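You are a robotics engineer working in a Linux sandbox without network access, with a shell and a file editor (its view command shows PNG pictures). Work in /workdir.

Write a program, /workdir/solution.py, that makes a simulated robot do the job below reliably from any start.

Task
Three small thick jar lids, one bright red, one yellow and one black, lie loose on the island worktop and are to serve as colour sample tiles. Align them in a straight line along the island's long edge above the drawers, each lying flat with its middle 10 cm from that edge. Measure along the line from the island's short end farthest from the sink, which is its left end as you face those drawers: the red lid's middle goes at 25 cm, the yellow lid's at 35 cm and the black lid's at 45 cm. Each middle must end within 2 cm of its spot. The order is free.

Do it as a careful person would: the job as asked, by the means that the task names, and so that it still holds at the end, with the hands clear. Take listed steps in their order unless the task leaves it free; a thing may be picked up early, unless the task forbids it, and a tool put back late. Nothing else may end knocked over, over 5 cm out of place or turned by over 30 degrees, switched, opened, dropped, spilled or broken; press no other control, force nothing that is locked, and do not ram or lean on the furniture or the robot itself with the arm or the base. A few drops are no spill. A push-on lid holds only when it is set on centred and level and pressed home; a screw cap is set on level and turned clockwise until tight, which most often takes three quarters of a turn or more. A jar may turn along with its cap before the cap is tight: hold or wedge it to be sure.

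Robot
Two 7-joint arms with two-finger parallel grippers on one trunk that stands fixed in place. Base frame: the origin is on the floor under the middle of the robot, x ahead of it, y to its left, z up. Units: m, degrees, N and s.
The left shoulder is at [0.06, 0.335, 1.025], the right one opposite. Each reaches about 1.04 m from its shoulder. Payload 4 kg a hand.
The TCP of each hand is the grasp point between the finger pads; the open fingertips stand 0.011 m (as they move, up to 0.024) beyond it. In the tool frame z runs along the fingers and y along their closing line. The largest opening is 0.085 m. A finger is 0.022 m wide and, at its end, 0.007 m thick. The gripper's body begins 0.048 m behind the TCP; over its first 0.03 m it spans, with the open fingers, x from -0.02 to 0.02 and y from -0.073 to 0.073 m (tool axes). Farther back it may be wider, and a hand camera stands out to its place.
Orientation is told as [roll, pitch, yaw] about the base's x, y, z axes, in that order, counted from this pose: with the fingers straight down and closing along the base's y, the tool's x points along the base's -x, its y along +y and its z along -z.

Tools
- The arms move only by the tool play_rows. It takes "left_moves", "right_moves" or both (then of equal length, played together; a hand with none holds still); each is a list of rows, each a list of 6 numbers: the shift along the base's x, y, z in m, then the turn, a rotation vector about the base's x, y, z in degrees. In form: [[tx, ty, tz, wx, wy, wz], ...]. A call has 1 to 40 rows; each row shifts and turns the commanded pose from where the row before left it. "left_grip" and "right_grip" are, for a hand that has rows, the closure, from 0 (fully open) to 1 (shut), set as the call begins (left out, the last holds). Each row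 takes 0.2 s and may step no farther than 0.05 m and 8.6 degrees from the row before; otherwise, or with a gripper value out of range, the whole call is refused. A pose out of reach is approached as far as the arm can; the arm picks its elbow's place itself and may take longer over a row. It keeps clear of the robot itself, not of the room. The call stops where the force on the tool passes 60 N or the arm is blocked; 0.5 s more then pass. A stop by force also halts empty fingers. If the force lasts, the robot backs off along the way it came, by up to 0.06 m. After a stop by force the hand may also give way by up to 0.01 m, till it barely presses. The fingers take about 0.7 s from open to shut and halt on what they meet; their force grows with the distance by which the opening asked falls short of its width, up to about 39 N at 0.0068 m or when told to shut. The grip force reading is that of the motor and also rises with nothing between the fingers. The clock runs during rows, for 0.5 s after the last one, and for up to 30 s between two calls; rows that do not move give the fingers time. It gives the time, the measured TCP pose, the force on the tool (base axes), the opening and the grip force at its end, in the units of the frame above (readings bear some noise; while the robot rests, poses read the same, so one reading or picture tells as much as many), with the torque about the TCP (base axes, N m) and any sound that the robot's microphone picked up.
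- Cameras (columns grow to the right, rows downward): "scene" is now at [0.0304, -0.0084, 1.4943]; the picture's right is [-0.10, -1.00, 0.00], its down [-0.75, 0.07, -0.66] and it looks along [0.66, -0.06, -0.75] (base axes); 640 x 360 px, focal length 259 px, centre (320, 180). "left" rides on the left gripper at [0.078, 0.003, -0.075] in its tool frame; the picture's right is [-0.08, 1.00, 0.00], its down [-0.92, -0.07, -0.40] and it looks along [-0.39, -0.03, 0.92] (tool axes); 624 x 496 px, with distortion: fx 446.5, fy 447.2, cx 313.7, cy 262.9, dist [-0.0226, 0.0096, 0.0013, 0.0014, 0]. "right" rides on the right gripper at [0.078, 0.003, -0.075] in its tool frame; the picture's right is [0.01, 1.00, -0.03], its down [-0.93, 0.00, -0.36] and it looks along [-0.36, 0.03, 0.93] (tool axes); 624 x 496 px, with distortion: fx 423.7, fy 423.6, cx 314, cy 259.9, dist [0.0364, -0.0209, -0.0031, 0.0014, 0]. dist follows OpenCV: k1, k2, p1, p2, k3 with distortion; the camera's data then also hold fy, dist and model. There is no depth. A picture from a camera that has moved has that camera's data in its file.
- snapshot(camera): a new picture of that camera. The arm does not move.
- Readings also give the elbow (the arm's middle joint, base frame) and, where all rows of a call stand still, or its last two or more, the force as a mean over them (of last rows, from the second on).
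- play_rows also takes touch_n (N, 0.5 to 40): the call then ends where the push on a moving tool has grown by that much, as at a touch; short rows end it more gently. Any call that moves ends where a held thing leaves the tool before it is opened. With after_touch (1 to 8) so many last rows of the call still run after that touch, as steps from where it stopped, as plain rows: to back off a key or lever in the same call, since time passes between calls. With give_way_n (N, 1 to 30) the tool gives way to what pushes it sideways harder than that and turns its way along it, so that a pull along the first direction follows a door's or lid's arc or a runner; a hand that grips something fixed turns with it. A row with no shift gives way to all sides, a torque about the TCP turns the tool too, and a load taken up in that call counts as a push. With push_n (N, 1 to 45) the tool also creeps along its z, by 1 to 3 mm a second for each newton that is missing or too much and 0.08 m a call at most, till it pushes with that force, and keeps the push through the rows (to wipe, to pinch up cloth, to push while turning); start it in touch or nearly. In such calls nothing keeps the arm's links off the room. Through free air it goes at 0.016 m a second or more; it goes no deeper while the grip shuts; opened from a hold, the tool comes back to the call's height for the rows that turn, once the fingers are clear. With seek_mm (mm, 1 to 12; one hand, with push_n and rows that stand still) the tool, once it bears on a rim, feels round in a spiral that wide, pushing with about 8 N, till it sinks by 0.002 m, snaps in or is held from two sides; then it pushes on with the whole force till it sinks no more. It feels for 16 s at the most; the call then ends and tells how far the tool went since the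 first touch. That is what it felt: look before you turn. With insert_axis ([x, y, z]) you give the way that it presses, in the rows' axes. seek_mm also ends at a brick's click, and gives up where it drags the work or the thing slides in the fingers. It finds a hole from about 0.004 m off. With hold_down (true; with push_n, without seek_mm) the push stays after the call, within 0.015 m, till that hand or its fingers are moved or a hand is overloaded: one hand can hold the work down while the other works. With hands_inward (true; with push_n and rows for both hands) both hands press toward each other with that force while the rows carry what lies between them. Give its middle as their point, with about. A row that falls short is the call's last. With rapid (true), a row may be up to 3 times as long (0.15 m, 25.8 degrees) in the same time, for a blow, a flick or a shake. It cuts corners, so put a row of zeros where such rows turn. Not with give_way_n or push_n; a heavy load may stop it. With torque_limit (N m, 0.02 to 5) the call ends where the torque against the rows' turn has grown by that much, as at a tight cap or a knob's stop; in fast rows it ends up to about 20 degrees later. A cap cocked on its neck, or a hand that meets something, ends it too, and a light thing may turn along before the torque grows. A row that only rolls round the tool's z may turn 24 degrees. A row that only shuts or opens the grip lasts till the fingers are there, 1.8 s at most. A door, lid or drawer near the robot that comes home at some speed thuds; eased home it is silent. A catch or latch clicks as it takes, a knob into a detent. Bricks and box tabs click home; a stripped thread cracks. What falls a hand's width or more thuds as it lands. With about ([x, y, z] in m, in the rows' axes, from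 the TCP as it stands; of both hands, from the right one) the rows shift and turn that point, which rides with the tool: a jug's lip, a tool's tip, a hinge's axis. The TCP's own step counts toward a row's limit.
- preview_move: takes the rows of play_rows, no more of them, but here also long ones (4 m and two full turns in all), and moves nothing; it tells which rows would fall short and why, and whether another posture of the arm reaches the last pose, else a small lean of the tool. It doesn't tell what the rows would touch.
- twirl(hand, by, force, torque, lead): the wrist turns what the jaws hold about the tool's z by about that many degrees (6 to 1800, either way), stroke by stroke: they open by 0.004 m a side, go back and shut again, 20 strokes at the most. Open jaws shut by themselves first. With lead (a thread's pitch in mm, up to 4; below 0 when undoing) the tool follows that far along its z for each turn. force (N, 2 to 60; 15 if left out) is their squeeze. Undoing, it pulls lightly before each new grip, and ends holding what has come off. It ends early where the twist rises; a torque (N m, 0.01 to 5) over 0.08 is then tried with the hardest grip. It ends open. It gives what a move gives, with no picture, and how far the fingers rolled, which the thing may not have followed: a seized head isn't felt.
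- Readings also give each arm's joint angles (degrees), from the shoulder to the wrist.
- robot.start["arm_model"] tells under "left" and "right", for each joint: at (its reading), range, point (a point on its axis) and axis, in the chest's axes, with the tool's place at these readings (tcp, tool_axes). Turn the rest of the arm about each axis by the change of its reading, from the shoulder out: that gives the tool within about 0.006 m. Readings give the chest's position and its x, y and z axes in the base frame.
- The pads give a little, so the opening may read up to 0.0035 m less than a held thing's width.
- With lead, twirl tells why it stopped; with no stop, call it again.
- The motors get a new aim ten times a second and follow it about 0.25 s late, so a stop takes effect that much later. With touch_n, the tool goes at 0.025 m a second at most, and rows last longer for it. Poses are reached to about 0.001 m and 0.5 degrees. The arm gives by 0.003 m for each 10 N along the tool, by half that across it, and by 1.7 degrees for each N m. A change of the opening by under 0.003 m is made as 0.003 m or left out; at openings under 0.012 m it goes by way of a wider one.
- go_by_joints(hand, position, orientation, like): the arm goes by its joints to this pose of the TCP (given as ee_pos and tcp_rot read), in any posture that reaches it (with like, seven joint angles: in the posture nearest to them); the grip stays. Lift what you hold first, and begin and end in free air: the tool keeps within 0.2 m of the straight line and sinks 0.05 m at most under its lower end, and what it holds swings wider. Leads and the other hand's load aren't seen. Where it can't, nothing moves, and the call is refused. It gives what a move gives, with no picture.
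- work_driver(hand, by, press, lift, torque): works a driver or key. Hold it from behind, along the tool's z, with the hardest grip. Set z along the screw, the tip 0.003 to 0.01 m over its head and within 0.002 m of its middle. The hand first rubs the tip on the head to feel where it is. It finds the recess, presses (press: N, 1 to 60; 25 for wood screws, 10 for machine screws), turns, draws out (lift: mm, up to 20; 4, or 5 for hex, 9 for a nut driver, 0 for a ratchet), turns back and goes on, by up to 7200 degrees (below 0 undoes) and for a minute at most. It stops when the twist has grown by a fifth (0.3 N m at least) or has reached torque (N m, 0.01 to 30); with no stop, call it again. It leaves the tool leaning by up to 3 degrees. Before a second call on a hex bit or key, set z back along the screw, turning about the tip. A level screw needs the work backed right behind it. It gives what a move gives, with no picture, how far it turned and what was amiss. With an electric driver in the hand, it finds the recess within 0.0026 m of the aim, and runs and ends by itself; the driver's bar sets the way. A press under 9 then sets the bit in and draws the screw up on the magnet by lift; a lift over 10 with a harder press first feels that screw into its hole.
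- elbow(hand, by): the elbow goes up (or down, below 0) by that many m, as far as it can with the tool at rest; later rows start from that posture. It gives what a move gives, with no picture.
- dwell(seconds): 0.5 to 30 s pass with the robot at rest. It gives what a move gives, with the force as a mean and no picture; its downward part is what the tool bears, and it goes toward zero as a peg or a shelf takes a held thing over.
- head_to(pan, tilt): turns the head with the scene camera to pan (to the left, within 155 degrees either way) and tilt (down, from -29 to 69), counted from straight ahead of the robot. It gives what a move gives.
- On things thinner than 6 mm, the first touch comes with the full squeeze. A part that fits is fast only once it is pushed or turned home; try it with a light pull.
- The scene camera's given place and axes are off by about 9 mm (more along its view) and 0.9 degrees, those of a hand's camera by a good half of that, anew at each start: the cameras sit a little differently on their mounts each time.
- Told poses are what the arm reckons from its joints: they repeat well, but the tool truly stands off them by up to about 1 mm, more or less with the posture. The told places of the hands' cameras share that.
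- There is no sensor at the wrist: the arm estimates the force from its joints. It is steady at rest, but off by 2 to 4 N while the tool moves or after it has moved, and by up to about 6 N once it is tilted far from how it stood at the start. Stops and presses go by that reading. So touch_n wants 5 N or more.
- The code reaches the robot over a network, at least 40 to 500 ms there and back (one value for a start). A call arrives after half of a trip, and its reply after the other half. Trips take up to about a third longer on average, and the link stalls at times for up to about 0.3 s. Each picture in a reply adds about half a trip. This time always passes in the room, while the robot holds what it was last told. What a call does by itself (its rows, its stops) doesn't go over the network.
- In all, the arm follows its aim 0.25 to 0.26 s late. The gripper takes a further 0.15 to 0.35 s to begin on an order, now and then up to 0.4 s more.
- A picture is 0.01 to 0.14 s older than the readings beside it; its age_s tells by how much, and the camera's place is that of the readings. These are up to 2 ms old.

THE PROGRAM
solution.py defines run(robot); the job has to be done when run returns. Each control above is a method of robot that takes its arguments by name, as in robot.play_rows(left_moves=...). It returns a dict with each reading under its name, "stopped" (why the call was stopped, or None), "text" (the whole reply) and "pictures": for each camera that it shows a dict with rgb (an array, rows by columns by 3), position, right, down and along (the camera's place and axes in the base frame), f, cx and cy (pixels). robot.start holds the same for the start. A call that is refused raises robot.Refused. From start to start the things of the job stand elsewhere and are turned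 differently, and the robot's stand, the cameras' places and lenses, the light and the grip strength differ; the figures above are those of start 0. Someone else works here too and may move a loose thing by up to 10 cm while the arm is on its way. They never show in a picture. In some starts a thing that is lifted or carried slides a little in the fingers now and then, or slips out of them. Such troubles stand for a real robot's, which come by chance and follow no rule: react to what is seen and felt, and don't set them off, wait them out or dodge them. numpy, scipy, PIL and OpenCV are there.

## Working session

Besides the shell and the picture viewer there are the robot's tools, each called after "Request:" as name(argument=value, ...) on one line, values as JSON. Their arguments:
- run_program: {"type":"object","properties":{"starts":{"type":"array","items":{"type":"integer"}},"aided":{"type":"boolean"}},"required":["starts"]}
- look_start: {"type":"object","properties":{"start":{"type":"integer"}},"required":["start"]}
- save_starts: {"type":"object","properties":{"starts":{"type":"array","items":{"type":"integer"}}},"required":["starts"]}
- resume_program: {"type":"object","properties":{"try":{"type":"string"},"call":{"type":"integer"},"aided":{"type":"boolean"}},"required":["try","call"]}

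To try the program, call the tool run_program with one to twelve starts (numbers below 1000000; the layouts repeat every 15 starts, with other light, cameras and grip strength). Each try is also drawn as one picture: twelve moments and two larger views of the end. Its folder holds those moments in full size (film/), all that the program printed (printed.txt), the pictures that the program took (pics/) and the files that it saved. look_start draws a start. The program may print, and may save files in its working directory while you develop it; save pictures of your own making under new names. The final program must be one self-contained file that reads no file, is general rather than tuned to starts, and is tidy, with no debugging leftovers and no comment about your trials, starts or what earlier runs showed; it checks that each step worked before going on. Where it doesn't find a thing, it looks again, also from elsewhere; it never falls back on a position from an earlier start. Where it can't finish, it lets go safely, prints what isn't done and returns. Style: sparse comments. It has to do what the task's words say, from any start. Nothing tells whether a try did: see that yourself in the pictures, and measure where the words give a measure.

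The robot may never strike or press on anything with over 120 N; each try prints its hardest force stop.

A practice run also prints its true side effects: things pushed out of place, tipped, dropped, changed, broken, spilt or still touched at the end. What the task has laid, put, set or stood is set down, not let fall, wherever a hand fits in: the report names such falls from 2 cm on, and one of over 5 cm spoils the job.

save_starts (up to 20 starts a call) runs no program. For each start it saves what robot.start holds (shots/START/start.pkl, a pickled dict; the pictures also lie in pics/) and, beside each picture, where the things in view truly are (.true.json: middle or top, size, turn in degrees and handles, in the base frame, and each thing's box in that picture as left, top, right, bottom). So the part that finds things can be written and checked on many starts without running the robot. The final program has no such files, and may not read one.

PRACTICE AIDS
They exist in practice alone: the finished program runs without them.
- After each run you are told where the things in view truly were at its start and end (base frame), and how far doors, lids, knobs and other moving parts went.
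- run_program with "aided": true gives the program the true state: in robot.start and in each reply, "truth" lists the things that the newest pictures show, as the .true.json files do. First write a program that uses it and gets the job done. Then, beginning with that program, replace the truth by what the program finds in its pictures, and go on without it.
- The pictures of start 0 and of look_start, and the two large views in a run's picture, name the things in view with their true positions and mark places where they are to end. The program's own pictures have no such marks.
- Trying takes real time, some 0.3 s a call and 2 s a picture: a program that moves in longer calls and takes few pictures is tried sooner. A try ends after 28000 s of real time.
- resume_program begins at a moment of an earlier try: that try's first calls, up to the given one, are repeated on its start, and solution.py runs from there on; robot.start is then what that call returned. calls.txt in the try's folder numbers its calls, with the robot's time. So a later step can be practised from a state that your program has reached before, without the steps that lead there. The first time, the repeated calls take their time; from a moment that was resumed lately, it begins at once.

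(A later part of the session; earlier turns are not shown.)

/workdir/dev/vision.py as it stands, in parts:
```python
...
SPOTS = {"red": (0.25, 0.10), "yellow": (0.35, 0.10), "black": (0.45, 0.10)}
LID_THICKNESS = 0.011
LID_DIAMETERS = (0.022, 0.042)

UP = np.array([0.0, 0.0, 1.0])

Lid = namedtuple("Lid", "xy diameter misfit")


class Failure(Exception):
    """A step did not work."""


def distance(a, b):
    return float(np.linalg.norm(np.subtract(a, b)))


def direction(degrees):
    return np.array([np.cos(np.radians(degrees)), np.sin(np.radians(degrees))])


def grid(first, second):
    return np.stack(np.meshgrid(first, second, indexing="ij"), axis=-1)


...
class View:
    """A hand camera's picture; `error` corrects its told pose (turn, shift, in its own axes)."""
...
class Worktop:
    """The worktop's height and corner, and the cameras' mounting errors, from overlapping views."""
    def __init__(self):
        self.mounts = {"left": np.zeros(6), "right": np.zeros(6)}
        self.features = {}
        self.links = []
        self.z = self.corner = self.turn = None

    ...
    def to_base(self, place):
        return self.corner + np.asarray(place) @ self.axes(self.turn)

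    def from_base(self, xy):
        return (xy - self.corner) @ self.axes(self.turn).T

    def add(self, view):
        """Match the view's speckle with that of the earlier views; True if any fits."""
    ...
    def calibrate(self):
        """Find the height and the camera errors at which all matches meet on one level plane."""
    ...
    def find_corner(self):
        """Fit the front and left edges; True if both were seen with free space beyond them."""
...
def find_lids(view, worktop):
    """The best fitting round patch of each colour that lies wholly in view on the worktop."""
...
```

View /workdir/dev/m.png

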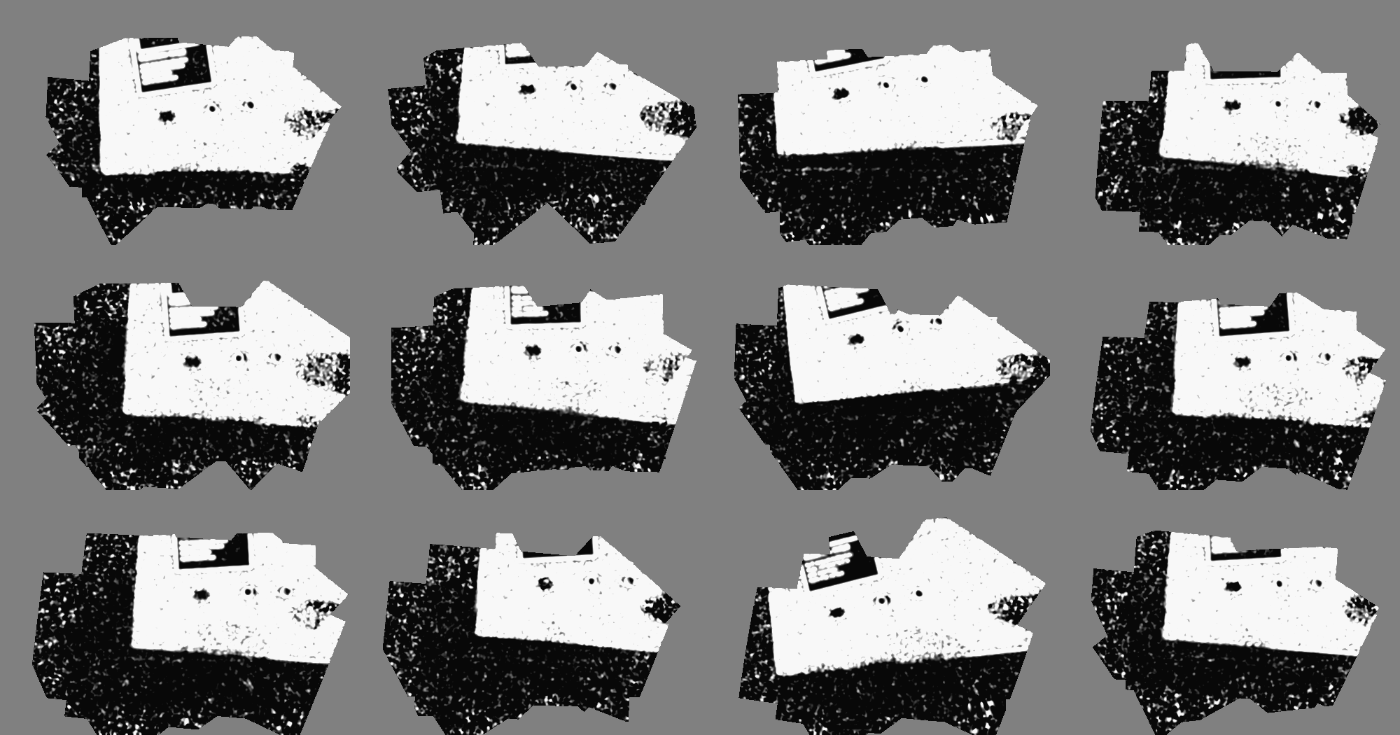

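```bash
cd /workdir; python3 - <<'E'
s=open('dev/vision.py').read()
s=s.replace('''LID_DIAMETERS = (0.022, 0.042)

UP = np.array([0.0, 0.0, 1.0])
''','''LID_DIAMETERS = (0.022, 0.042)
TOLERANCE = 0.008
ATTEMPTS = 16

SIDES = {"left": 1, "right": -1}
FULL_OPENING = 0.085
FINGER_ROOM = 0.013
FINGER_REACH = 0.024
FINGER_HALF_WIDTH = 0.011
TIP_CLEARANCE = 0.002
CARRY_HEIGHT = 0.025
TRAVEL_HEIGHT = 0.08
TOUCH_FORCE = 7

UP = np.array([0.0, 0.0, 1.0])
FINGERS_DOWN = np.diag([-1.0, 1.0, -1.0])
''')
s=s.replace('{"left": np.zeros(6), "right": np.zeros(6)}','{hand: np.zeros(6) for hand in SIDES}')
open('dev/vision.py','w').write(s)
E
cat > dev/motion.py <<'E'


def tool_axes(heading, lean):
    """Fingers leaning out toward the heading, with the camera on their far side."""
    ahead = np.append(direction(heading), 0)
    cos, sin = direction(lean)
    x, z = cos * ahead + sin * UP, sin * ahead - cos * UP
    return np.column_stack([x, np.cross(z, x), z])


def tip_offset(axes):
    """From the TCP to the lowest edge of the fingertips."""
    return axes @ [-FINGER_HALF_WIDTH, 0, FINGER_REACH]


def grasp_pose(xy, tip_z, heading, lean):
    """The more the fingers lean, the nearer to their lowest edge the lid's middle is taken."""
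    axes = tool_axes(heading, lean)
    tip = xy - direction(heading) * FINGER_HALF_WIDTH * (1 - lean / 45)
    return np.append(tip, tip_z) - tip_offset(axes), axes


class Arms:
    """Moves one hand at a time while the other waits at its own side."""

    def __init__(self, robot):
        self.robot, self.state = robot, robot.start
        self.hand, self.shut = "left", False
        self.shoulder, self.arm_length, self.hand_length, self.camera = {}, {}, {}, {}
        for hand in SIDES:
            model, picture = robot.start["arm_model"][hand], robot.start["pictures"][hand]
            shoulder, elbow, wrist = model["point"][1::2]
            self.shoulder[hand] = np.add(robot.start["chest position"], shoulder)
            self.arm_length[hand] = distance(shoulder, elbow) + distance(elbow, wrist)
            self.hand_length[hand] = distance(wrist, model["tcp"])
            position, axes = self.pose(hand)
            self.camera[hand] = axes.T @ (picture["position"] - position), axes.T @ picture["along"]

    def pose(self, hand=None):
        hand = hand or self.hand
        turn = Rotation.from_euler("xyz", self.state[f"{hand}_tcp_rot"], degrees=True)
        return np.array(self.state[f"{hand}_ee_pos"]), turn.as_matrix() @ FINGERS_DOWN

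    def tip_z(self):
        position, axes = self.pose()
        return (position + tip_offset(axes))[2]

    def opening(self):
        return self.state[f"{self.hand}_grip_width"]

    def bearing(self, hand, xy):
        x, y = xy - self.shoulder[hand][:2]
        return np.degrees(np.arctan2(y, x))

    def reaches(self, hand, position, axes):
        wrist = position - self.hand_length[hand] * axes[:, 2]
        return 0.45 < distance(wrist, self.shoulder[hand]) / self.arm_length[hand] < 0.975

    def move(self, *poses, speed=0.2, opening=None, touch=False):
        """Go through the poses; with touch, a contact ends the move and the result is False."""
        rows, (position, axes) = [], self.pose()
        for goal, goal_axes in poses:
            shift = goal - position
            turn = Rotation.from_matrix(goal_axes @ axes.T).as_rotvec(degrees=True)
            count = int(max(np.linalg.norm(shift) / (0.2 * speed), np.linalg.norm(turn) / 8)) + 1
            rows += [(np.append(shift, turn) / count).tolist()] * count
            position, axes = goal, goal_axes
        rows += [[0.0] * 6] * 2
        options = {"touch_n": TOUCH_FORCE} if touch else {}
        if opening is not None:
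            options[f"{self.hand}_grip"] = float(1 - opening / FULL_OPENING)
            rows += [[0.0] * 6] * (6 - len(rows))
            self.shut = opening == 0
        for first in range(0, len(rows), 40):
            options[f"{self.hand}_moves"] = rows[first:first + 40]
            self.state = self.robot.play_rows(**options)
            DBG(self, position, touch, opening)
            if self.state["stopped"] and touch:
                return False
            if self.state["stopped"]:
                raise Failure(self.state["stopped"])
        if distance(self.pose()[0], position) > 0.005:
            raise Failure(f"the {self.hand} hand fell short of its goal")
        return True

    def move_tips_to(self, z, **options):
        position, axes = self.pose()
        return self.move((position + (z - self.tip_z()) * UP, axes), **options)

    def park(self, hand):
        """Elbow up and wrist in the middle of its range, beside the work."""
        self.hand = hand
        position, axes = np.array([0.45, 0.42 * SIDES[hand], 1.2]), tool_axes(0, 20)
        angles = Rotation.from_matrix(axes @ FINGERS_DOWN).as_euler("xyz", degrees=True)
        try:
            self.state = self.robot.go_by_joints(hand=hand, position=position.tolist(),
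                                                 orientation=angles.tolist(), like=[0, 0, 0, 85, 0, 75, 0])
        except self.robot.Refused:
            self.move((position, tool_axes(-60 * SIDES[hand], 10)))
        if distance(self.pose()[0], position) > 0.01 or distance(self.pose()[1], axes) > 0.1:
            self.move((position, axes))

    def use(self, hand):
        if hand != self.hand:
            self.park(self.hand)
            self.hand = hand

    def aim_camera(self, target, way, swing=0):
        """Put the camera that far from the target, as nearly above it as the arm reaches."""
        place, along = self.camera[self.hand]
        heading = 0.5 * self.bearing(self.hand, target[:2]) + swing
        for lean in range(22, 66, 4):
            axes = tool_axes(heading, lean)
            position = target - axes @ (way * along + place)
            if self.reaches(self.hand, position, axes):
                return self.move((position, axes), opening=FULL_OPENING)
        return False


class Job:
    def __init__(self, robot):
        self.robot, self.arms, self.worktop = robot, Arms(robot), Worktop()
        self.lids = {}
        self.felt_z = {}

    def view(self):
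        hand = self.arms.hand
        return View(hand, self.robot.snapshot(camera=hand)["pictures"][hand], self.worktop.mounts[hand])

    def aim(self, place, way, swing=0):
        return self.arms.aim_camera(np.append(self.worktop.to_base(place), self.worktop.z), way, swing)

    def survey(self):
        """Measure the worktop from differently turned views, following it to its front left corner."""
        arms, worktop = self.arms, self.worktop
        arms.park("right")
        arms.park("left")
        for x, y, heading in ((0.58, 0.15, 40), (0.58, 0.03, -10), (0.6, 0.27, -55)):
            arms.move((np.array([x, y, 1.2]), tool_axes(heading, 20)), opening=FULL_OPENING)
            worktop.add(self.view())
        worktop.calibrate()
        worktop.find_corner()
        for way in (0.28, 0.34, 0.24, 0.31):
            for place in ((0.0, 0.1), (0.1, 0.03)):
                if self.aim(place, way):
                    worktop.add(self.view())
            worktop.calibrate()
            if worktop.find_corner():
                break
        arms.use("right")
        matched = 0
        for place, swing in (((0.45, 0.05), 35), ((0.35, 0.08), -15), ((0.5, 0.15), 0), ((0.3, 0.15), 0)):
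            if matched < 2 and self.aim(place, 0.3, swing):
                matched += worktop.add(self.view())
        worktop.calibrate()
        if not worktop.find_corner():
            raise Failure("the worktop's front left corner was not found")
        print("DBG corner", worktop.corner, worktop.turn, worktop.z)

    def look(self):
        found = find_lids(self.view(), self.worktop)
        print("DBG look", {c: (np.round(l.xy, 4).tolist(), np.round(self.worktop.from_base(l.xy) * 1e3).tolist(), round(l.diameter * 1e3), round(float(l.misfit) * 1e3, 1)) for c, l in found.items()})
        self.lids.update(found)
        return found

    def look_for_all(self):
        """Find all lids anew from above, and from other places while one is missing."""
        self.lids = {}
        hands = sorted(SIDES, key=lambda hand: hand != self.arms.hand)
        near = ((0.33, 0.15), (0.2, 0.2), (0.48, 0.2), (0.35, 0.05))
        far = ((0.1, 0.08), (0.12, 0.38), (0.38, 0.38), (0.65, 0.35), (0.7, 0.1))
        for places, hand in product((near, far), hands):
            self.arms.use(hand)
            for place in places:
                if self.aim(place, 0.38):
                    self.lids = {**dict(self.lids), **self.look(), **self.lids}
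                if len(self.lids) == len(SPOTS):
                    return

    def spot(self, colour):
        return self.worktop.to_base(SPOTS[colour])

    def unplaced(self):
        return [colour for colour in SPOTS if colour not in self.lids
                or distance(self.lids[colour].xy, self.spot(colour)) > TOLERANCE]

    def room(self, colour, points):
        """The least distance from the points to the rim of a lid of another colour."""
        return min((np.linalg.norm(points - lid.xy, axis=-1).min() - lid.diameter / 2
                    for other, lid in self.lids.items() if other != colour), default=1.0)

    def free_place(self, colour, near):
        places = [self.worktop.to_base((along, 0.165)) for along in np.arange(0.15, 0.56, 0.025)]
        return min((xy for xy in places if self.room(colour, xy) > 0.045), key=lambda xy: distance(xy, near))

    def next_move(self):
        """A lid whose spot is free, or else one that is in the way and a place to put it aside."""
        waiting = [colour for colour in self.unplaced() if colour in self.lids]
        if not waiting:
            raise Failure("a lid was not found")
        free = [c for c in waiting if self.room(c, self.spot(c)) > self.lids[c].diameter / 2 + 0.012]
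        if free:
            colour = max(free, key=lambda c: self.room(c, np.linspace(self.lids[c].xy, self.spot(c))))
            return colour, self.spot(colour)
        colour = min(waiting, key=lambda c: min(distance(self.lids[c].xy, self.spot(other))
                                                for other in SPOTS if other != c))
        return colour, self.free_place(colour, self.lids[colour].xy)

    def best_heading(self, colour, xy, hand, lean):
        """Cost and heading of the reachable grip at xy that best keeps the fingers off the other lids."""
        half = self.lids[colour].diameter / 2
        across = np.linspace(half, half + FINGER_ROOM + 0.015, 6)
        fingers = grid(np.append(across, -across), np.linspace(-0.016, 0.016, 5))
        options = [(np.inf, 0)]
        for swing in range(-90, 91, 10):
            heading = self.arms.bearing(hand, xy) + swing
            if self.arms.reaches(hand, *grasp_pose(xy, self.worktop.z + TRAVEL_HEIGHT, heading, lean)):
                room = self.room(colour, xy + fingers @ Worktop.axes(heading))
                options.append((0.2 * abs(swing) + 4000 * max(0, 0.008 - room), heading))
        return min(options)

    def plan(self, colour, goal):
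        """One hand and one lean for taking and setting down, so that the lid stays level."""
        options = []
        for hand, lean in product(SIDES, range(15, 46, 5)):
            take_cost, take = self.best_heading(colour, self.lids[colour].xy, hand, lean)
            put_cost, put = self.best_heading(colour, goal, hand, lean)
            options.append((take_cost + put_cost + lean + 7 * (hand != self.arms.hand), hand, lean, take, put))
        cost, *best = min(options)
        return best if np.isfinite(cost) else None

    def detour(self, colour, start, goal):
        """A point to pass through, so that a lid is not carried over another or near the edge."""
        def cost(via):
            room = self.room(colour, np.vstack([np.linspace(start, via)[15:], np.linspace(via, goal)[:-15]]))
            return np.hypot(distance(start, via), distance(via, goal)) + 10 * max(0, 0.03 - room)

        offsets = np.linspace(-0.06, 0.06, 9)
        points = (start + goal) / 2 + grid(offsets[offsets < 0.02], offsets).reshape(-1, 2)
        return min(points[self.worktop.from_base(points).min(axis=1) > 0.06], key=cost, default=goal)

    def feel_worktop(self, colour, goal, heading, lean):
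        """Touch the free goal with the fingertips until two touches agree on its height."""
        arms, heights = self.arms, []
        arms.move(grasp_pose(goal, self.worktop.z + TRAVEL_HEIGHT, heading, lean),
                  grasp_pose(goal, self.worktop.z + 0.035, heading, lean), opening=self.lids[colour].diameter)
        for _ in range(4):
            if arms.move_tips_to(self.worktop.z - 0.025, touch=True):
                break
            heights.append(arms.tip_z())
            if len(heights) > 1 and abs(heights[-1] - heights[-2]) < 0.001:
                self.felt_z[arms.hand] = np.mean(heights[-2:])
                print("DBG felt", heights)
                self.rise()
                return
            arms.move_tips_to(heights[-1] + 0.008)
        raise Failure("the worktop was not felt")

    def rise(self):
        if self.arms.tip_z() < self.worktop.z + TRAVEL_HEIGHT - 0.005:
            self.arms.move_tips_to(self.worktop.z + TRAVEL_HEIGHT, speed=0.1)

    def check_hold(self, colour):
        if abs(self.arms.opening() - self.lids[colour].diameter) > 0.007:
            raise Failure(f"the {colour} lid is not in the fingers")

    def take(self, colour, heading, lean):
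        arms, lid = self.arms, self.lids[colour]
        z = self.felt_z[arms.hand] + TIP_CLEARANCE
        arms.move(grasp_pose(lid.xy, self.worktop.z + TRAVEL_HEIGHT, heading, lean),
                  grasp_pose(lid.xy, z + CARRY_HEIGHT, heading, lean), opening=lid.diameter + 2 * FINGER_ROOM)
        if colour not in self.look() or distance(self.lids[colour].xy, lid.xy) > 0.01:
            raise Failure(f"the {colour} lid is no longer where it was seen")
        xy = self.lids[colour].xy
        arms.move(grasp_pose(xy, z + 0.015, heading, lean), grasp_pose(xy, z, heading, lean), touch=True)
        if arms.tip_z() > z + 0.002:
            raise Failure(f"the fingers met something beside the {colour} lid")
        arms.move(grasp_pose(xy, z, heading, lean), opening=0)
        self.check_hold(colour)

    def bring(self, colour, start, goal, heading, lean):
        """Carry the lid low and lower it at the goal; True if it came down to the worktop."""
        arms = self.arms
        z = self.felt_z[arms.hand] + TIP_CLEARANCE
        arms.move_tips_to(z + CARRY_HEIGHT, speed=0.05)
        self.check_hold(colour)
        way = [grasp_pose(xy, z + CARRY_HEIGHT, heading, lean) for xy in (self.detour(colour, start, goal), goal)]
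        arms.move(*(way if arms.reaches(arms.hand, *way[0]) else way[1:]), speed=0.1)
        self.check_hold(colour)
        arms.move(grasp_pose(goal, z - 0.0005, heading, lean), touch=True)
        self.check_hold(colour)
        return arms.tip_z() < z + 0.006

    def transfer(self, colour, goal):
        if not self.plan(colour, goal):
            goal = self.free_place(colour, np.array([goal[0], 0]))
        plan = self.plan(colour, goal)
        print("DBG plan", colour, goal, plan)
        if not plan:
            raise Failure(f"the {colour} lid is out of reach")
        hand, lean, take_heading, put_heading = plan
        self.arms.use(hand)
        if hand not in self.felt_z:
            self.feel_worktop(colour, goal, put_heading, lean)
        self.take(colour, take_heading, lean)
        origin = self.lids[colour].xy
        if not self.bring(colour, origin, goal, put_heading, lean):
            self.bring(colour, goal, origin, take_heading, lean)
            raise Failure(f"something lies where the {colour} lid is to go")
        self.let_go()
        if colour not in self.look():
            raise Failure(f"the {colour} lid is not seen where it was set down")

    def let_go(self):
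        """Set down what the fingers may hold, open them and lift the hand clear."""
        arms = self.arms
        if arms.shut and arms.opening() > 0.005:
            z = self.felt_z[arms.hand] + TIP_CLEARANCE
            if arms.tip_z() > z + 0.002:
                arms.move_tips_to(z, touch=True)
            wider = min(arms.opening() + 2 * FINGER_ROOM, FULL_OPENING)
            arms.move(arms.pose(), opening=wider)
            if arms.opening() < wider - FINGER_ROOM:
                raise Failure("the fingers did not open")
        self.rise()

    def arrange(self):
        """Move lids until a fresh look from above shows all of them on their spots."""
        unsure = True
        for _ in range(ATTEMPTS):
            if unsure or not self.unplaced():
                self.look_for_all()
                if not self.unplaced():
                    return
            try:
                self.transfer(*self.next_move())
                unsure = False
            except (Failure, self.robot.Refused) as trouble:
                print(f"Looking again: {trouble}")
                self.let_go()
                unsure = True
        self.look_for_all()


def run(robot):
    job = Job(robot)
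    try:
        job.survey()
        job.arrange()
    except (Failure, robot.Refused) as trouble:
        print(f"Stopped: {trouble}")
    if job.unplaced():
        print("Not done: these lids are not known to be on their spots:", ", ".join(job.unplaced()))
    else:
        print("Done: all three lids lie on their spots.")


def DBG(arms, position, touch, opening):
    s, h = arms.state, arms.hand
    open("moves.txt", "a").write(f"{s['clock']} {h} pos {s[h+'_ee_pos']} err {np.round((arms.pose()[0]-position)*1e3,1)} tip {arms.tip_z():.4f} w {arms.opening()} gf {s[h+'_finger_force']} F {s[h+'_wrist_force']} touch {touch} J {s[h+'_joint angles']} {s['stopped']} {[k+str(v) for k,v in s.items() if 'sound' in k or 'hear' in k]}\n")
E
cat > dev/build.sh <<'E'
cd /workdir; cat dev/vision.py dev/motion.py | sed 's/print("DBG /LOG("/' > solution.py
cat >> solution.py <<'F'


def LOG(*a):
    print(*a, file=open("moves.txt", "a"))
F
python3 -m py_compile solution.py
E
bash dev/build.sh
```

```text
(no output)
```

Request:
run_program(starts=[0,3,6,8])

```text
start 0: the program ran to its end; ended at 178 s after 104 calls; force stops 0; side effects: none; picture: runs/004_start0/film.png
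truly, at the start (base frame, m): jar lid middle [0.698, -0.118, 0.907], turned -89.0 degrees; jar lid middle [0.665, 0.121, 0.907], turned -89.0 degrees; jar lid middle [0.687, -0.008, 0.907], turned -89.0 degrees
truly, at the end (base frame, m): jar lid middle [0.698, -0.118, 0.907], turned -89.0 degrees; jar lid middle [0.665, 0.121, 0.907], turned -89.0 degrees; jar lid middle [0.687, -0.008, 0.907], turned -89.0 degrees; trout print middle [0.88, 0.113, 0.902], its own corners [[0.726, 0.199, 0.902], [0.759, -0.014, 0.902], [1.034, 0.027, 0.902], [1.002, 0.241, 0.902]], 100% lying open; top tool cabinet drawer middle [0.744, -0.008, 0.773], slid to 0.0 (shut 0.0, open 0.475)
truly, parts that move: top tool cabinet drawer slides from 0 (shut) to 475 (open) mm: 0 at the start, 0 to 0 on the way, 0 at the end; second tool cabinet drawer slides from 0 (shut) to 475 (open) mm: 0 at the start, 0 to 0 on the way, 0 at the end
Looking again: the black lid is no longer where it was seen
Looking again: the black lid is no longer where it was seen
Looking again: the black lid is no longer where it was seen
Looking again: the black lid is no longer where it was seen
Looking again: the black lid is no longer where it was seen
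Looking again: the black lid is no longer where it was seen
Looking again: the black lid is no longer where it was seen
Looking again: the black lid is no longer where it was seen
Looking again: the black lid is no longer where it was seen
Looking again: the black lid is no longer where it was seen
Looking again: the black lid is no longer where it was seen
Looking again: the black lid is no longer where it was seen
Looking again: the black lid is no longer where it was seen
Looking again: the black lid is no longer where it was seen
Looking again: the black lid is no longer where it was seen
Looking again: the black lid is no longer where it was seen
Not done: these lids are not known to be on their spots: red, yellow, black

start 3: the program ran to its end; ended at 157 s after 77 calls; force stops 0; side effects: none; picture: runs/004_start3/film.png
truly, at the start (base frame, m): jar lid middle [0.779, -0.083, 0.896], turned -84.0 degrees; jar lid middle [0.725, 0.153, 0.896], turned -84.0 degrees; jar lid middle [0.758, 0.025, 0.896], turned -84.0 degrees
truly, at the end (base frame, m): jar lid middle [0.675, 0.084, 0.896], turned -70.0 degrees; jar lid middle [0.683, -0.017, 0.896], turned -108.0 degrees; jar lid middle [0.689, -0.118, 0.896], turned -92.0 degrees; trout print middle [0.94, 0.164, 0.89], its own corners [[0.779, 0.236, 0.89], [0.83, 0.026, 0.89], [1.101, 0.092, 0.891], [1.05, 0.302, 0.891]], 100% lying open; top tool cabinet drawer middle [0.815, 0.031, 0.761], slid to 0.0 (shut 0.0, open 0.475)
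truly, parts that move: top tool cabinet drawer slides from 0 (shut) to 475 (open) mm: 0 at the start, 0 to 0 on the way, 0 at the end; second tool cabinet drawer slides from 0 (shut) to 475 (open) mm: 0 at the start, 0 to 0 on the way, 0 at the end; third tool cabinet drawer slides from 0 (shut) to 475 (open) mm: 0 at the start, 0 to 0 on the way, 0 at the end
Looking again: the black lid is no longer where it was seen
Looking again: stopped in row 12 (left hand): the held thing left the tool; the commanded pose is now the measured one
Done: all three lids lie on their spots.

start 6: the program ran to its end; ended at 190 s after 104 calls; force stops 0; side effects: none; picture: runs/004_start6/film.png
truly, at the start (base frame, m): jar lid middle [0.738, -0.203, 0.905], turned -95.0 degrees; jar lid middle [0.728, 0.039, 0.905], turned -95.0 degrees; jar lid middle [0.737, -0.092, 0.905], turned -95.0 degrees
truly, at the end (base frame, m): jar lid middle [0.738, -0.203, 0.905], turned -95.0 degrees; jar lid middle [0.728, 0.039, 0.905], turned -95.0 degrees; jar lid middle [0.737, -0.092, 0.905], turned -95.0 degrees; trout print middle [0.942, 0.011, 0.9], its own corners [[0.797, 0.111, 0.9], [0.808, -0.105, 0.9], [1.087, -0.09, 0.9], [1.075, 0.126, 0.9]], 100% lying open; top tool cabinet drawer middle [0.795, -0.097, 0.771], slid to 0.0 (shut 0.0, open 0.475)
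truly, parts that move: top tool cabinet drawer slides from 0 (shut) to 475 (open) mm: 0 at the start, 0 to 0 on the way, 0 at the end; second tool cabinet drawer slides from 0 (shut) to 475 (open) mm: 0 at the start, 0 to 0 on the way, 0 at the end
Looking again: the black lid is no longer where it was seen
Looking again: the black lid is no longer where it was seen
Looking again: the black lid is no longer where it was seen
Looking again: the black lid is no longer where it was seen
Looking again: the black lid is no longer where it was seen
Looking again: the black lid is no longer where it was seen
Looking again: the black lid is no longer where it was seen
Looking again: the black lid is no longer where it was seen
Looking again: the black lid is no longer where it was seen
Looking again: the black lid is no longer where it was seen
Looking again: the black lid is no longer where it was seen
Looking again: the black lid is no longer where it was seen
Looking again: the black lid is no longer where it was seen
Looking again: the black lid is no longer where it was seen
Looking again: the black lid is no longer where it was seen
Looking again: the black lid is no longer where it was seen
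Not done: these lids are not known to be on their spots: red, yellow, black

start 8: the program ran to its end; ended at 136 s after 76 calls; force stops 0; side effects: none; picture: runs/004_start8/film.png
truly, at the start (base frame, m): jar lid middle [0.703, -0.029, 0.898], turned -84.0 degrees; jar lid middle [0.647, 0.206, 0.898], turned -84.0 degrees; jar lid middle [0.681, 0.079, 0.898], turned -84.0 degrees
truly, at the end (base frame, m): jar lid middle [0.597, 0.137, 0.898], turned -75.0 degrees; jar lid middle [0.607, 0.038, 0.898], turned -101.0 degrees; jar lid middle [0.615, -0.062, 0.898], turned -92.0 degrees; trout print middle [0.862, 0.219, 0.893], its own corners [[0.701, 0.29, 0.893], [0.753, 0.081, 0.893], [1.024, 0.148, 0.893], [0.971, 0.358, 0.893]], 100% lying open; top tool cabinet drawer middle [0.738, 0.085, 0.764], slid to 0.0 (shut 0.0, open 0.475)
truly, parts that move: top tool cabinet drawer slides from 0 (shut) to 475 (open) mm: 0 at the start, 0 to 0 on the way, 0 at the end; second tool cabinet drawer slides from 0 (shut) to 475 (open) mm: 0 at the start, 0 to 0 on the way, 0 at the end; third tool cabinet drawer slides from 0 (shut) to 475 (open) mm: 0 at the start, 0 to 0 on the way, 0 at the end
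Looking again: the black lid is no longer where it was seen
Looking again: the black lid is no longer where it was seen
Done: all three lids lie on their spots.
```

```bash
cd /workdir; cut -c1-215 runs/004_start3/moves.txt | sed -n 8,60p; python3 - <<'E'
import glob,cv2,numpy as np
ims=[]
for s,idx in ((0,[10,11]),(6,[10,11]),(3,[11,13]),(8,[11,13])):
    fs=sorted(glob.glob(f'runs/004_start{s}/pics/*.png'))
    for i in idx:
        im=cv2.imread(fs[i]); cv2.putText(im,f'{s} '+fs[i].split('/')[-1],(10,30),0,1,(0,0,255),2); ims.append(cv2.resize(im,None,fx=.65,fy=.65,interpolation=cv2.INTER_AREA))
cv2.imwrite('dev/m.png',np.vstack([np.hstack(ims[i:i+4]) for i in range(0,8,4)]))
E
```

```text
corner [0.54785446 0.32151469] 5.700000000000001 0.8917947389434646
44.4 right pos [0.6965, -0.0003, 1.1593] err [-0.7 -0.7 -0.7] tip 1.1330 w 0.0853 gf 0.0 F [-1.0, 0.3, 0.0] touch False J [33.4, 38.2, 7.1, 38.6, 3.3, 74.2, -15.4] None []
look {'red': ([0.7781, -0.0841], [427.0, 189.0], 27, 0.4), 'yellow': ([0.7241, 0.1525], [186.0, 159.0], 28, 0.3), 'black': ([0.7574, 0.0258], [315.0, 179.0], 28, 0.4)}
plan black [ 0.69205391 -0.11632834] ['right', 25, np.float64(27.420624654701562), np.float64(19.122515918434257)]
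47.4 right pos [0.688, -0.1178, 0.953] err [ 0.7  0.2 -0.2] tip 0.9266 w 0.0275 gf 0.1 F [-1.2, 0.0, 0.9] touch False J [19.1, 35.8, 1.1, 79.2, -1.4, 39.9, 1.5] None []
50.1 right pos [0.6875, -0.1177, 0.9162] err [-0.5  0.1 23. ] tip 0.8898 w 0.0275 gf 0.2 F [-0.3, 0.1, 3.5] touch True J [18.9, 38.2, 0.8, 82.3, -1.4, 34.5, 1.6] stopped in row 2 (right hand): the force on the tool 
51.5 right pos [0.6882, -0.1175, 0.9241] err [ 0.7  0.2 -0.1] tip 0.8977 w 0.0275 gf 0.1 F [-1.3, 0.1, -0.7] touch False J [19.0, 37.7, 0.9, 81.6, -1.3, 35.6, 1.5] None []
53.0 right pos [0.6875, -0.1179, 0.9162] err [-0.7 -0.4 23. ] tip 0.8898 w 0.0275 gf 0.1 F [-1.4, 0.9, 0.9] touch True J [18.9, 38.1, 0.8, 82.3, -1.3, 34.4, 1.6] stopped in row 1 (right hand): the force on the tool 
felt [np.float64(0.8898001551735334), np.float64(0.8898001551735334)]
55.1 right pos [0.688, -0.1179, 0.9982] err [0.5 0.  0. ] tip 0.9718 w 0.0275 gf 0.1 F [-0.3, 1.0, 0.2] touch False J [19.0, 33.5, 1.0, 74.6, -1.1, 46.8, 1.3] None []
57.5 right pos [0.7531, 0.0239, 0.9431] err [ 0.2  0.4 -0.1] tip 0.9167 w 0.0536 gf 0.0 F [-1.3, 0.7, 1.2] touch False J [26.7, 53.4, -0.4, 46.2, 0.1, 55.5, 0.5] None []
look {}
59.6 right pos [0.7527, 0.0237, 0.9978] err [-0.4 -0.2 -0.4] tip 0.9714 w 0.0536 gf 0.1 F [-0.8, 1.4, -0.5] touch False J [26.7, 52.3, -0.4, 38.4, 0.1, 64.4, 0.5] None []
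61.8 right pos [0.6971, 0.0002, 1.1608] err [-0.1 -0.2  0.8] tip 1.1345 w 0.0853 gf 0.1 F [0.0, 0.0, 0.0] touch False J [33.0, 38.7, 6.0, 37.3, 4.2, 75.2, -15.3] None []
look {'red': ([0.778, -0.084], [426.0, 189.0], 27, 0.4), 'yellow': ([0.7241, 0.1527], [186.0, 159.0], 28, 0.3), 'black': ([0.7574, 0.0258], [315.0, 179.0], 27, 0.4)}
plan black [ 0.69205391 -0.11632834] ['right', 25, np.float64(27.42256892758573), np.float64(19.122515918434257)]
64.8 right pos [0.753, 0.0231, 0.9424] err [ 0.1 -0.4 -0.8] tip 0.9160 w 0.0531 gf 0.1 F [-0.2, 1.0, 0.2] touch False J [26.5, 53.3, -0.7, 46.5, 0.4, 55.3, 0.1] None []
look {'black': ([0.759, 0.028], [313.0, 181.0], 31, 1.5)}
67.4 right pos [0.7549, 0.0262, 0.9188] err [0.4 0.5 0.6] tip 0.8924 w 0.0531 gf 0.0 F [-0.3, 0.9, 1.9] touch True J [26.5, 54.7, -0.9, 47.9, 0.4, 52.4, 0.5] None []
69.4 right pos [0.754, 0.0258, 0.9185] err [-0.5  0.1  0.3] tip 0.8921 w 0.03 gf 53.2 F [0.5, 1.4, 1.4] touch False J [26.9, 54.6, -0.5, 48.3, 0.7, 52.2, 0.2] None []
71.1 right pos [0.7543, 0.0257, 0.9427] err [ 0.3 -0.1 -0.5] tip 0.9163 w 0.03 gf 53.6 F [-0.9, -0.1, -0.8] touch False J [26.9, 53.8, -0.6, 45.4, 0.7, 55.8, 0.3] None []
74.0 right pos [0.6877, -0.1177, 0.9431] err [ 0.4  0.3 -0.1] tip 0.9167 w 0.03 gf 53.7 F [0.6, 3.5, -0.2] touch False J [18.1, 36.6, -0.4, 79.5, -0.4, 39.1, 0.9] None []
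76.2 right pos [0.6867, -0.1181, 0.9185] err [-0.6 -0.1  0.8] tip 0.8921 w 0.03 gf 54.0 F [0.2, 0.5, 3.2] touch True J [18.1, 37.9, -0.4, 82.5, -0.4, 34.4, 1.0] None []
78.7 right pos [0.6866, -0.1181, 0.9173] err [-0.1  0.  -1.2] tip 0.8909 w 0.0556 gf 0.1 F [-0.1, 0.8, 1.7] touch False J [18.1, 37.9, -0.4, 82.5, -0.4, 34.3, 1.0] None []
80.9 right pos [0.6865, -0.1185, 0.9984] err [-0.1 -0.4  0.2] tip 0.9720 w 0.0556 gf 0.0 F [-0.1, 0.9, -0.5] touch False J [18.1, 33.2, -0.5, 75.0, -0.3, 46.5, 0.8] None []
look {'red': ([0.7788, -0.0835], [426.0, 190.0], 28, 0.4), 'black': ([0.6893, -0.1167], [450.0, 97.0], 30, 0.6)}
plan yellow [ 0.68212193 -0.01682279] ['left', 15, np.float64(-15.364895917013365), np.float64(-29.56777158547031)]
88.3 left pos [0.68, -0.0156, 0.9532] err [ 0.4 -0.2  0.4] tip 0.9272 w 0.0279 gf 0.0 F [2.2, -2.2, 0.9] touch False J [24.9, 50.2, -11.3, 48.4, 10.0, 67.3, -4.4] None []
91.1 left pos [0.6799, -0.0152, 0.9156] err [-0.1  0.4 22.8] tip 0.8896 w 0.0279 gf 0.1 F [-0.6, -0.1, 2.4] touch True J [24.7, 51.4, -11.0, 52.9, 10.2, 61.7, -4.8] stopped in row 2 (left hand): the force on the too
92.5 left pos [0.6797, -0.0151, 0.9233] err [-0.2  0.1 -0.3] tip 0.8973 w 0.0279 gf 0.0 F [-0.1, -0.8, 0.7] touch False J [24.7, 51.1, -11.0, 52.2, 10.1, 62.8, -4.7] None []
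94.1 left pos [0.6798, -0.0153, 0.9157] err [ 0.1 -0.2 22.9] tip 0.8897 w 0.0279 gf 0.1 F [1.4, -0.4, 0.2] touch True J [24.6, 51.2, -11.0, 53.5, 10.1, 61.1, -4.8] stopped in row 1 (left hand): the force on the tool
felt [np.float64(0.88959427190053), np.float64(0.8896707706729345)]
96.3 left pos [0.6796, -0.0158, 0.9975] err [-0.2 -0.5 -0.3] tip 0.9715 w 0.0279 gf 0.1 F [0.2, -1.9, 1.4] touch False J [25.4, 49.0, -11.1, 42.6, 9.3, 73.9, -3.6] None []
98.8 left pos [0.7214, 0.1535, 0.9425] err [ 0.1  0.1 -0.2] tip 0.9165 w 0.0552 gf 0.1 F [-0.9, -1.4, 1.6] touch False J [11.1, 45.8, -8.3, 58.8, 7.0, 60.6, -3.2] None []
look {'yellow': ([0.7239, 0.1526], [186.0, 158.0], 29, 0.4)}
101.4 left pos [0.7208, 0.1533, 0.918] err [-0.3 -0.1  0.3] tip 0.8920 w 0.0552 gf 0.0 F [-2.1, -1.3, 0.9] touch True J [11.1, 46.9, -8.1, 61.5, 7.1, 57.0, -3.4] None []
103.3 left pos [0.7214, 0.1533, 0.9172] err [ 0.3 -0.1 -0.5] tip 0.8912 w 0.03 gf 53.9 F [2.2, -1.0, 0.7] touch False J [11.3, 47.3, -7.9, 60.5, 7.1, 58.1, -3.8] None []
105.0 left pos [0.721, 0.1538, 0.943] err [-0.4  0.5  0.4] tip 0.9170 w 0.03 gf 53.8 F [0.7, -2.2, -0.4] touch False J [11.3, 46.2, -8.0, 57.9, 6.8, 61.8, -3.6] None []
108.3 left pos [0.6797, -0.0155, 0.9433] err [ 0.1 -0.1  0.6] tip 0.9173 w 0.0 gf 35.4 F [-0.2, -2.3, 2.5] touch False J [25.0, 50.1, -10.3, 50.4, 9.0, 65.0, -3.6] stopped in row 12 (left hand): the held thing left 
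110.0 left pos [0.6798, -0.015, 0.9977] err [ 0.1  0.5 -0.1] tip 0.9717 w 0.0 gf 43.3 F [-0.1, -1.6, -0.1] touch False J [25.5, 49.0, -10.3, 42.6, 8.5, 73.9, -2.8] None []
112.2 left pos [0.6708, 0.0098, 1.1705] err [ 0.  -0.2  0.3] tip 1.1441 w 0.0853 gf 0.1 F [0.9, -1.2, 1.1] touch False J [29.7, 38.1, -4.2, 35.0, 11.0, 82.3, -18.5] None []
look {'red': ([0.7786, -0.0839], [426.0, 189.0], 29, 0.4), 'yellow': ([0.6806, -0.0293], [362.0, 97.0], 26, 0.3), 'black': ([0.6891, -0.1162], [450.0, 97.0], 29, 0.4)}
plan yellow [ 0.68212193 -0.01682279] ['left', 15, np.float64(-30.493131428748313), np.float64(-29.56777158547031)]
115.2 left pos [0.6785, -0.0279, 0.9427] err [ 0.4 -0.1  0. ] tip 0.9167 w 0.0525 gf 0.1 F [1.7, -1.8, 1.3] touch False J [26.5, 50.8, -9.4, 49.1, 8.4, 65.5, -3.4] None []
look {'yellow': ([0.68, -0.0288], [362.0, 97.0], 29, 0.5)}
117.9 left pos [0.6775, -0.0275, 0.9173] err [-0.  -0.2 -0.4] tip 0.8913 w 0.0525 gf 0.0 F [1.2, -1.9, 1.6] touch True J [26.1, 51.7, -9.4, 51.9, 8.3, 62.0, -3.5] None []
119.8 left pos [0.6776, -0.0272, 0.9189] err [0.1 0.1 1.2] tip 0.8929 w 0.03 gf 54.5 F [2.4, -1.9, 2.7] touch False J [26.4, 51.6, -9.2, 51.6, 8.5, 62.3, -3.6] None []
121.6 left pos [0.6772, -0.0269, 0.9415] err [-0.4  0.3 -1.2] tip 0.9155 w 0.03 gf 53.4 F [-0.2, -0.9, -1.6] touch False J [26.5, 50.9, -9.3, 48.9, 8.3, 65.9, -3.3] None []
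123.1 left pos [0.6801, -0.0158, 0.9432] err [ 0.5 -0.4  0.5] tip 0.9172 w 0.03 gf 54.0 F [0.9, -1.0, 0.8] touch False J [25.3, 49.9, -9.3, 50.7, 8.0, 64.7, -3.3] None []
125.3 left pos [0.6791, -0.015, 0.919] err [-0.5  0.4  1.8] tip 0.8929 w 0.03 gf 53.5 F [-2.0, -0.2, 4.9] touch True J [25.3, 50.6, -9.1, 53.9, 8.2, 60.8, -3.7] None []
127.9 left pos [0.6793, -0.0152, 0.9171] err [ 0.2 -0.2 -1.9] tip 0.8911 w 0.0567 gf 0.2 F [-0.2, -1.1, -1.0] touch False J [25.6, 50.9, -8.9, 53.4, 8.4, 61.3, -3.8] None []
130.0 left pos [0.6792, -0.0157, 0.9972] err [-0.1 -0.5 -0.6] tip 0.9712 w 0.0567 gf 0.0 F [1.1, -0.8, 0.8] touch False J [26.1, 48.9, -9.0, 42.6, 7.7, 74.0, -2.8] None []
look {'yellow': ([0.6821, -0.0167], [350.0, 100.0], 29, 0.4)}
```

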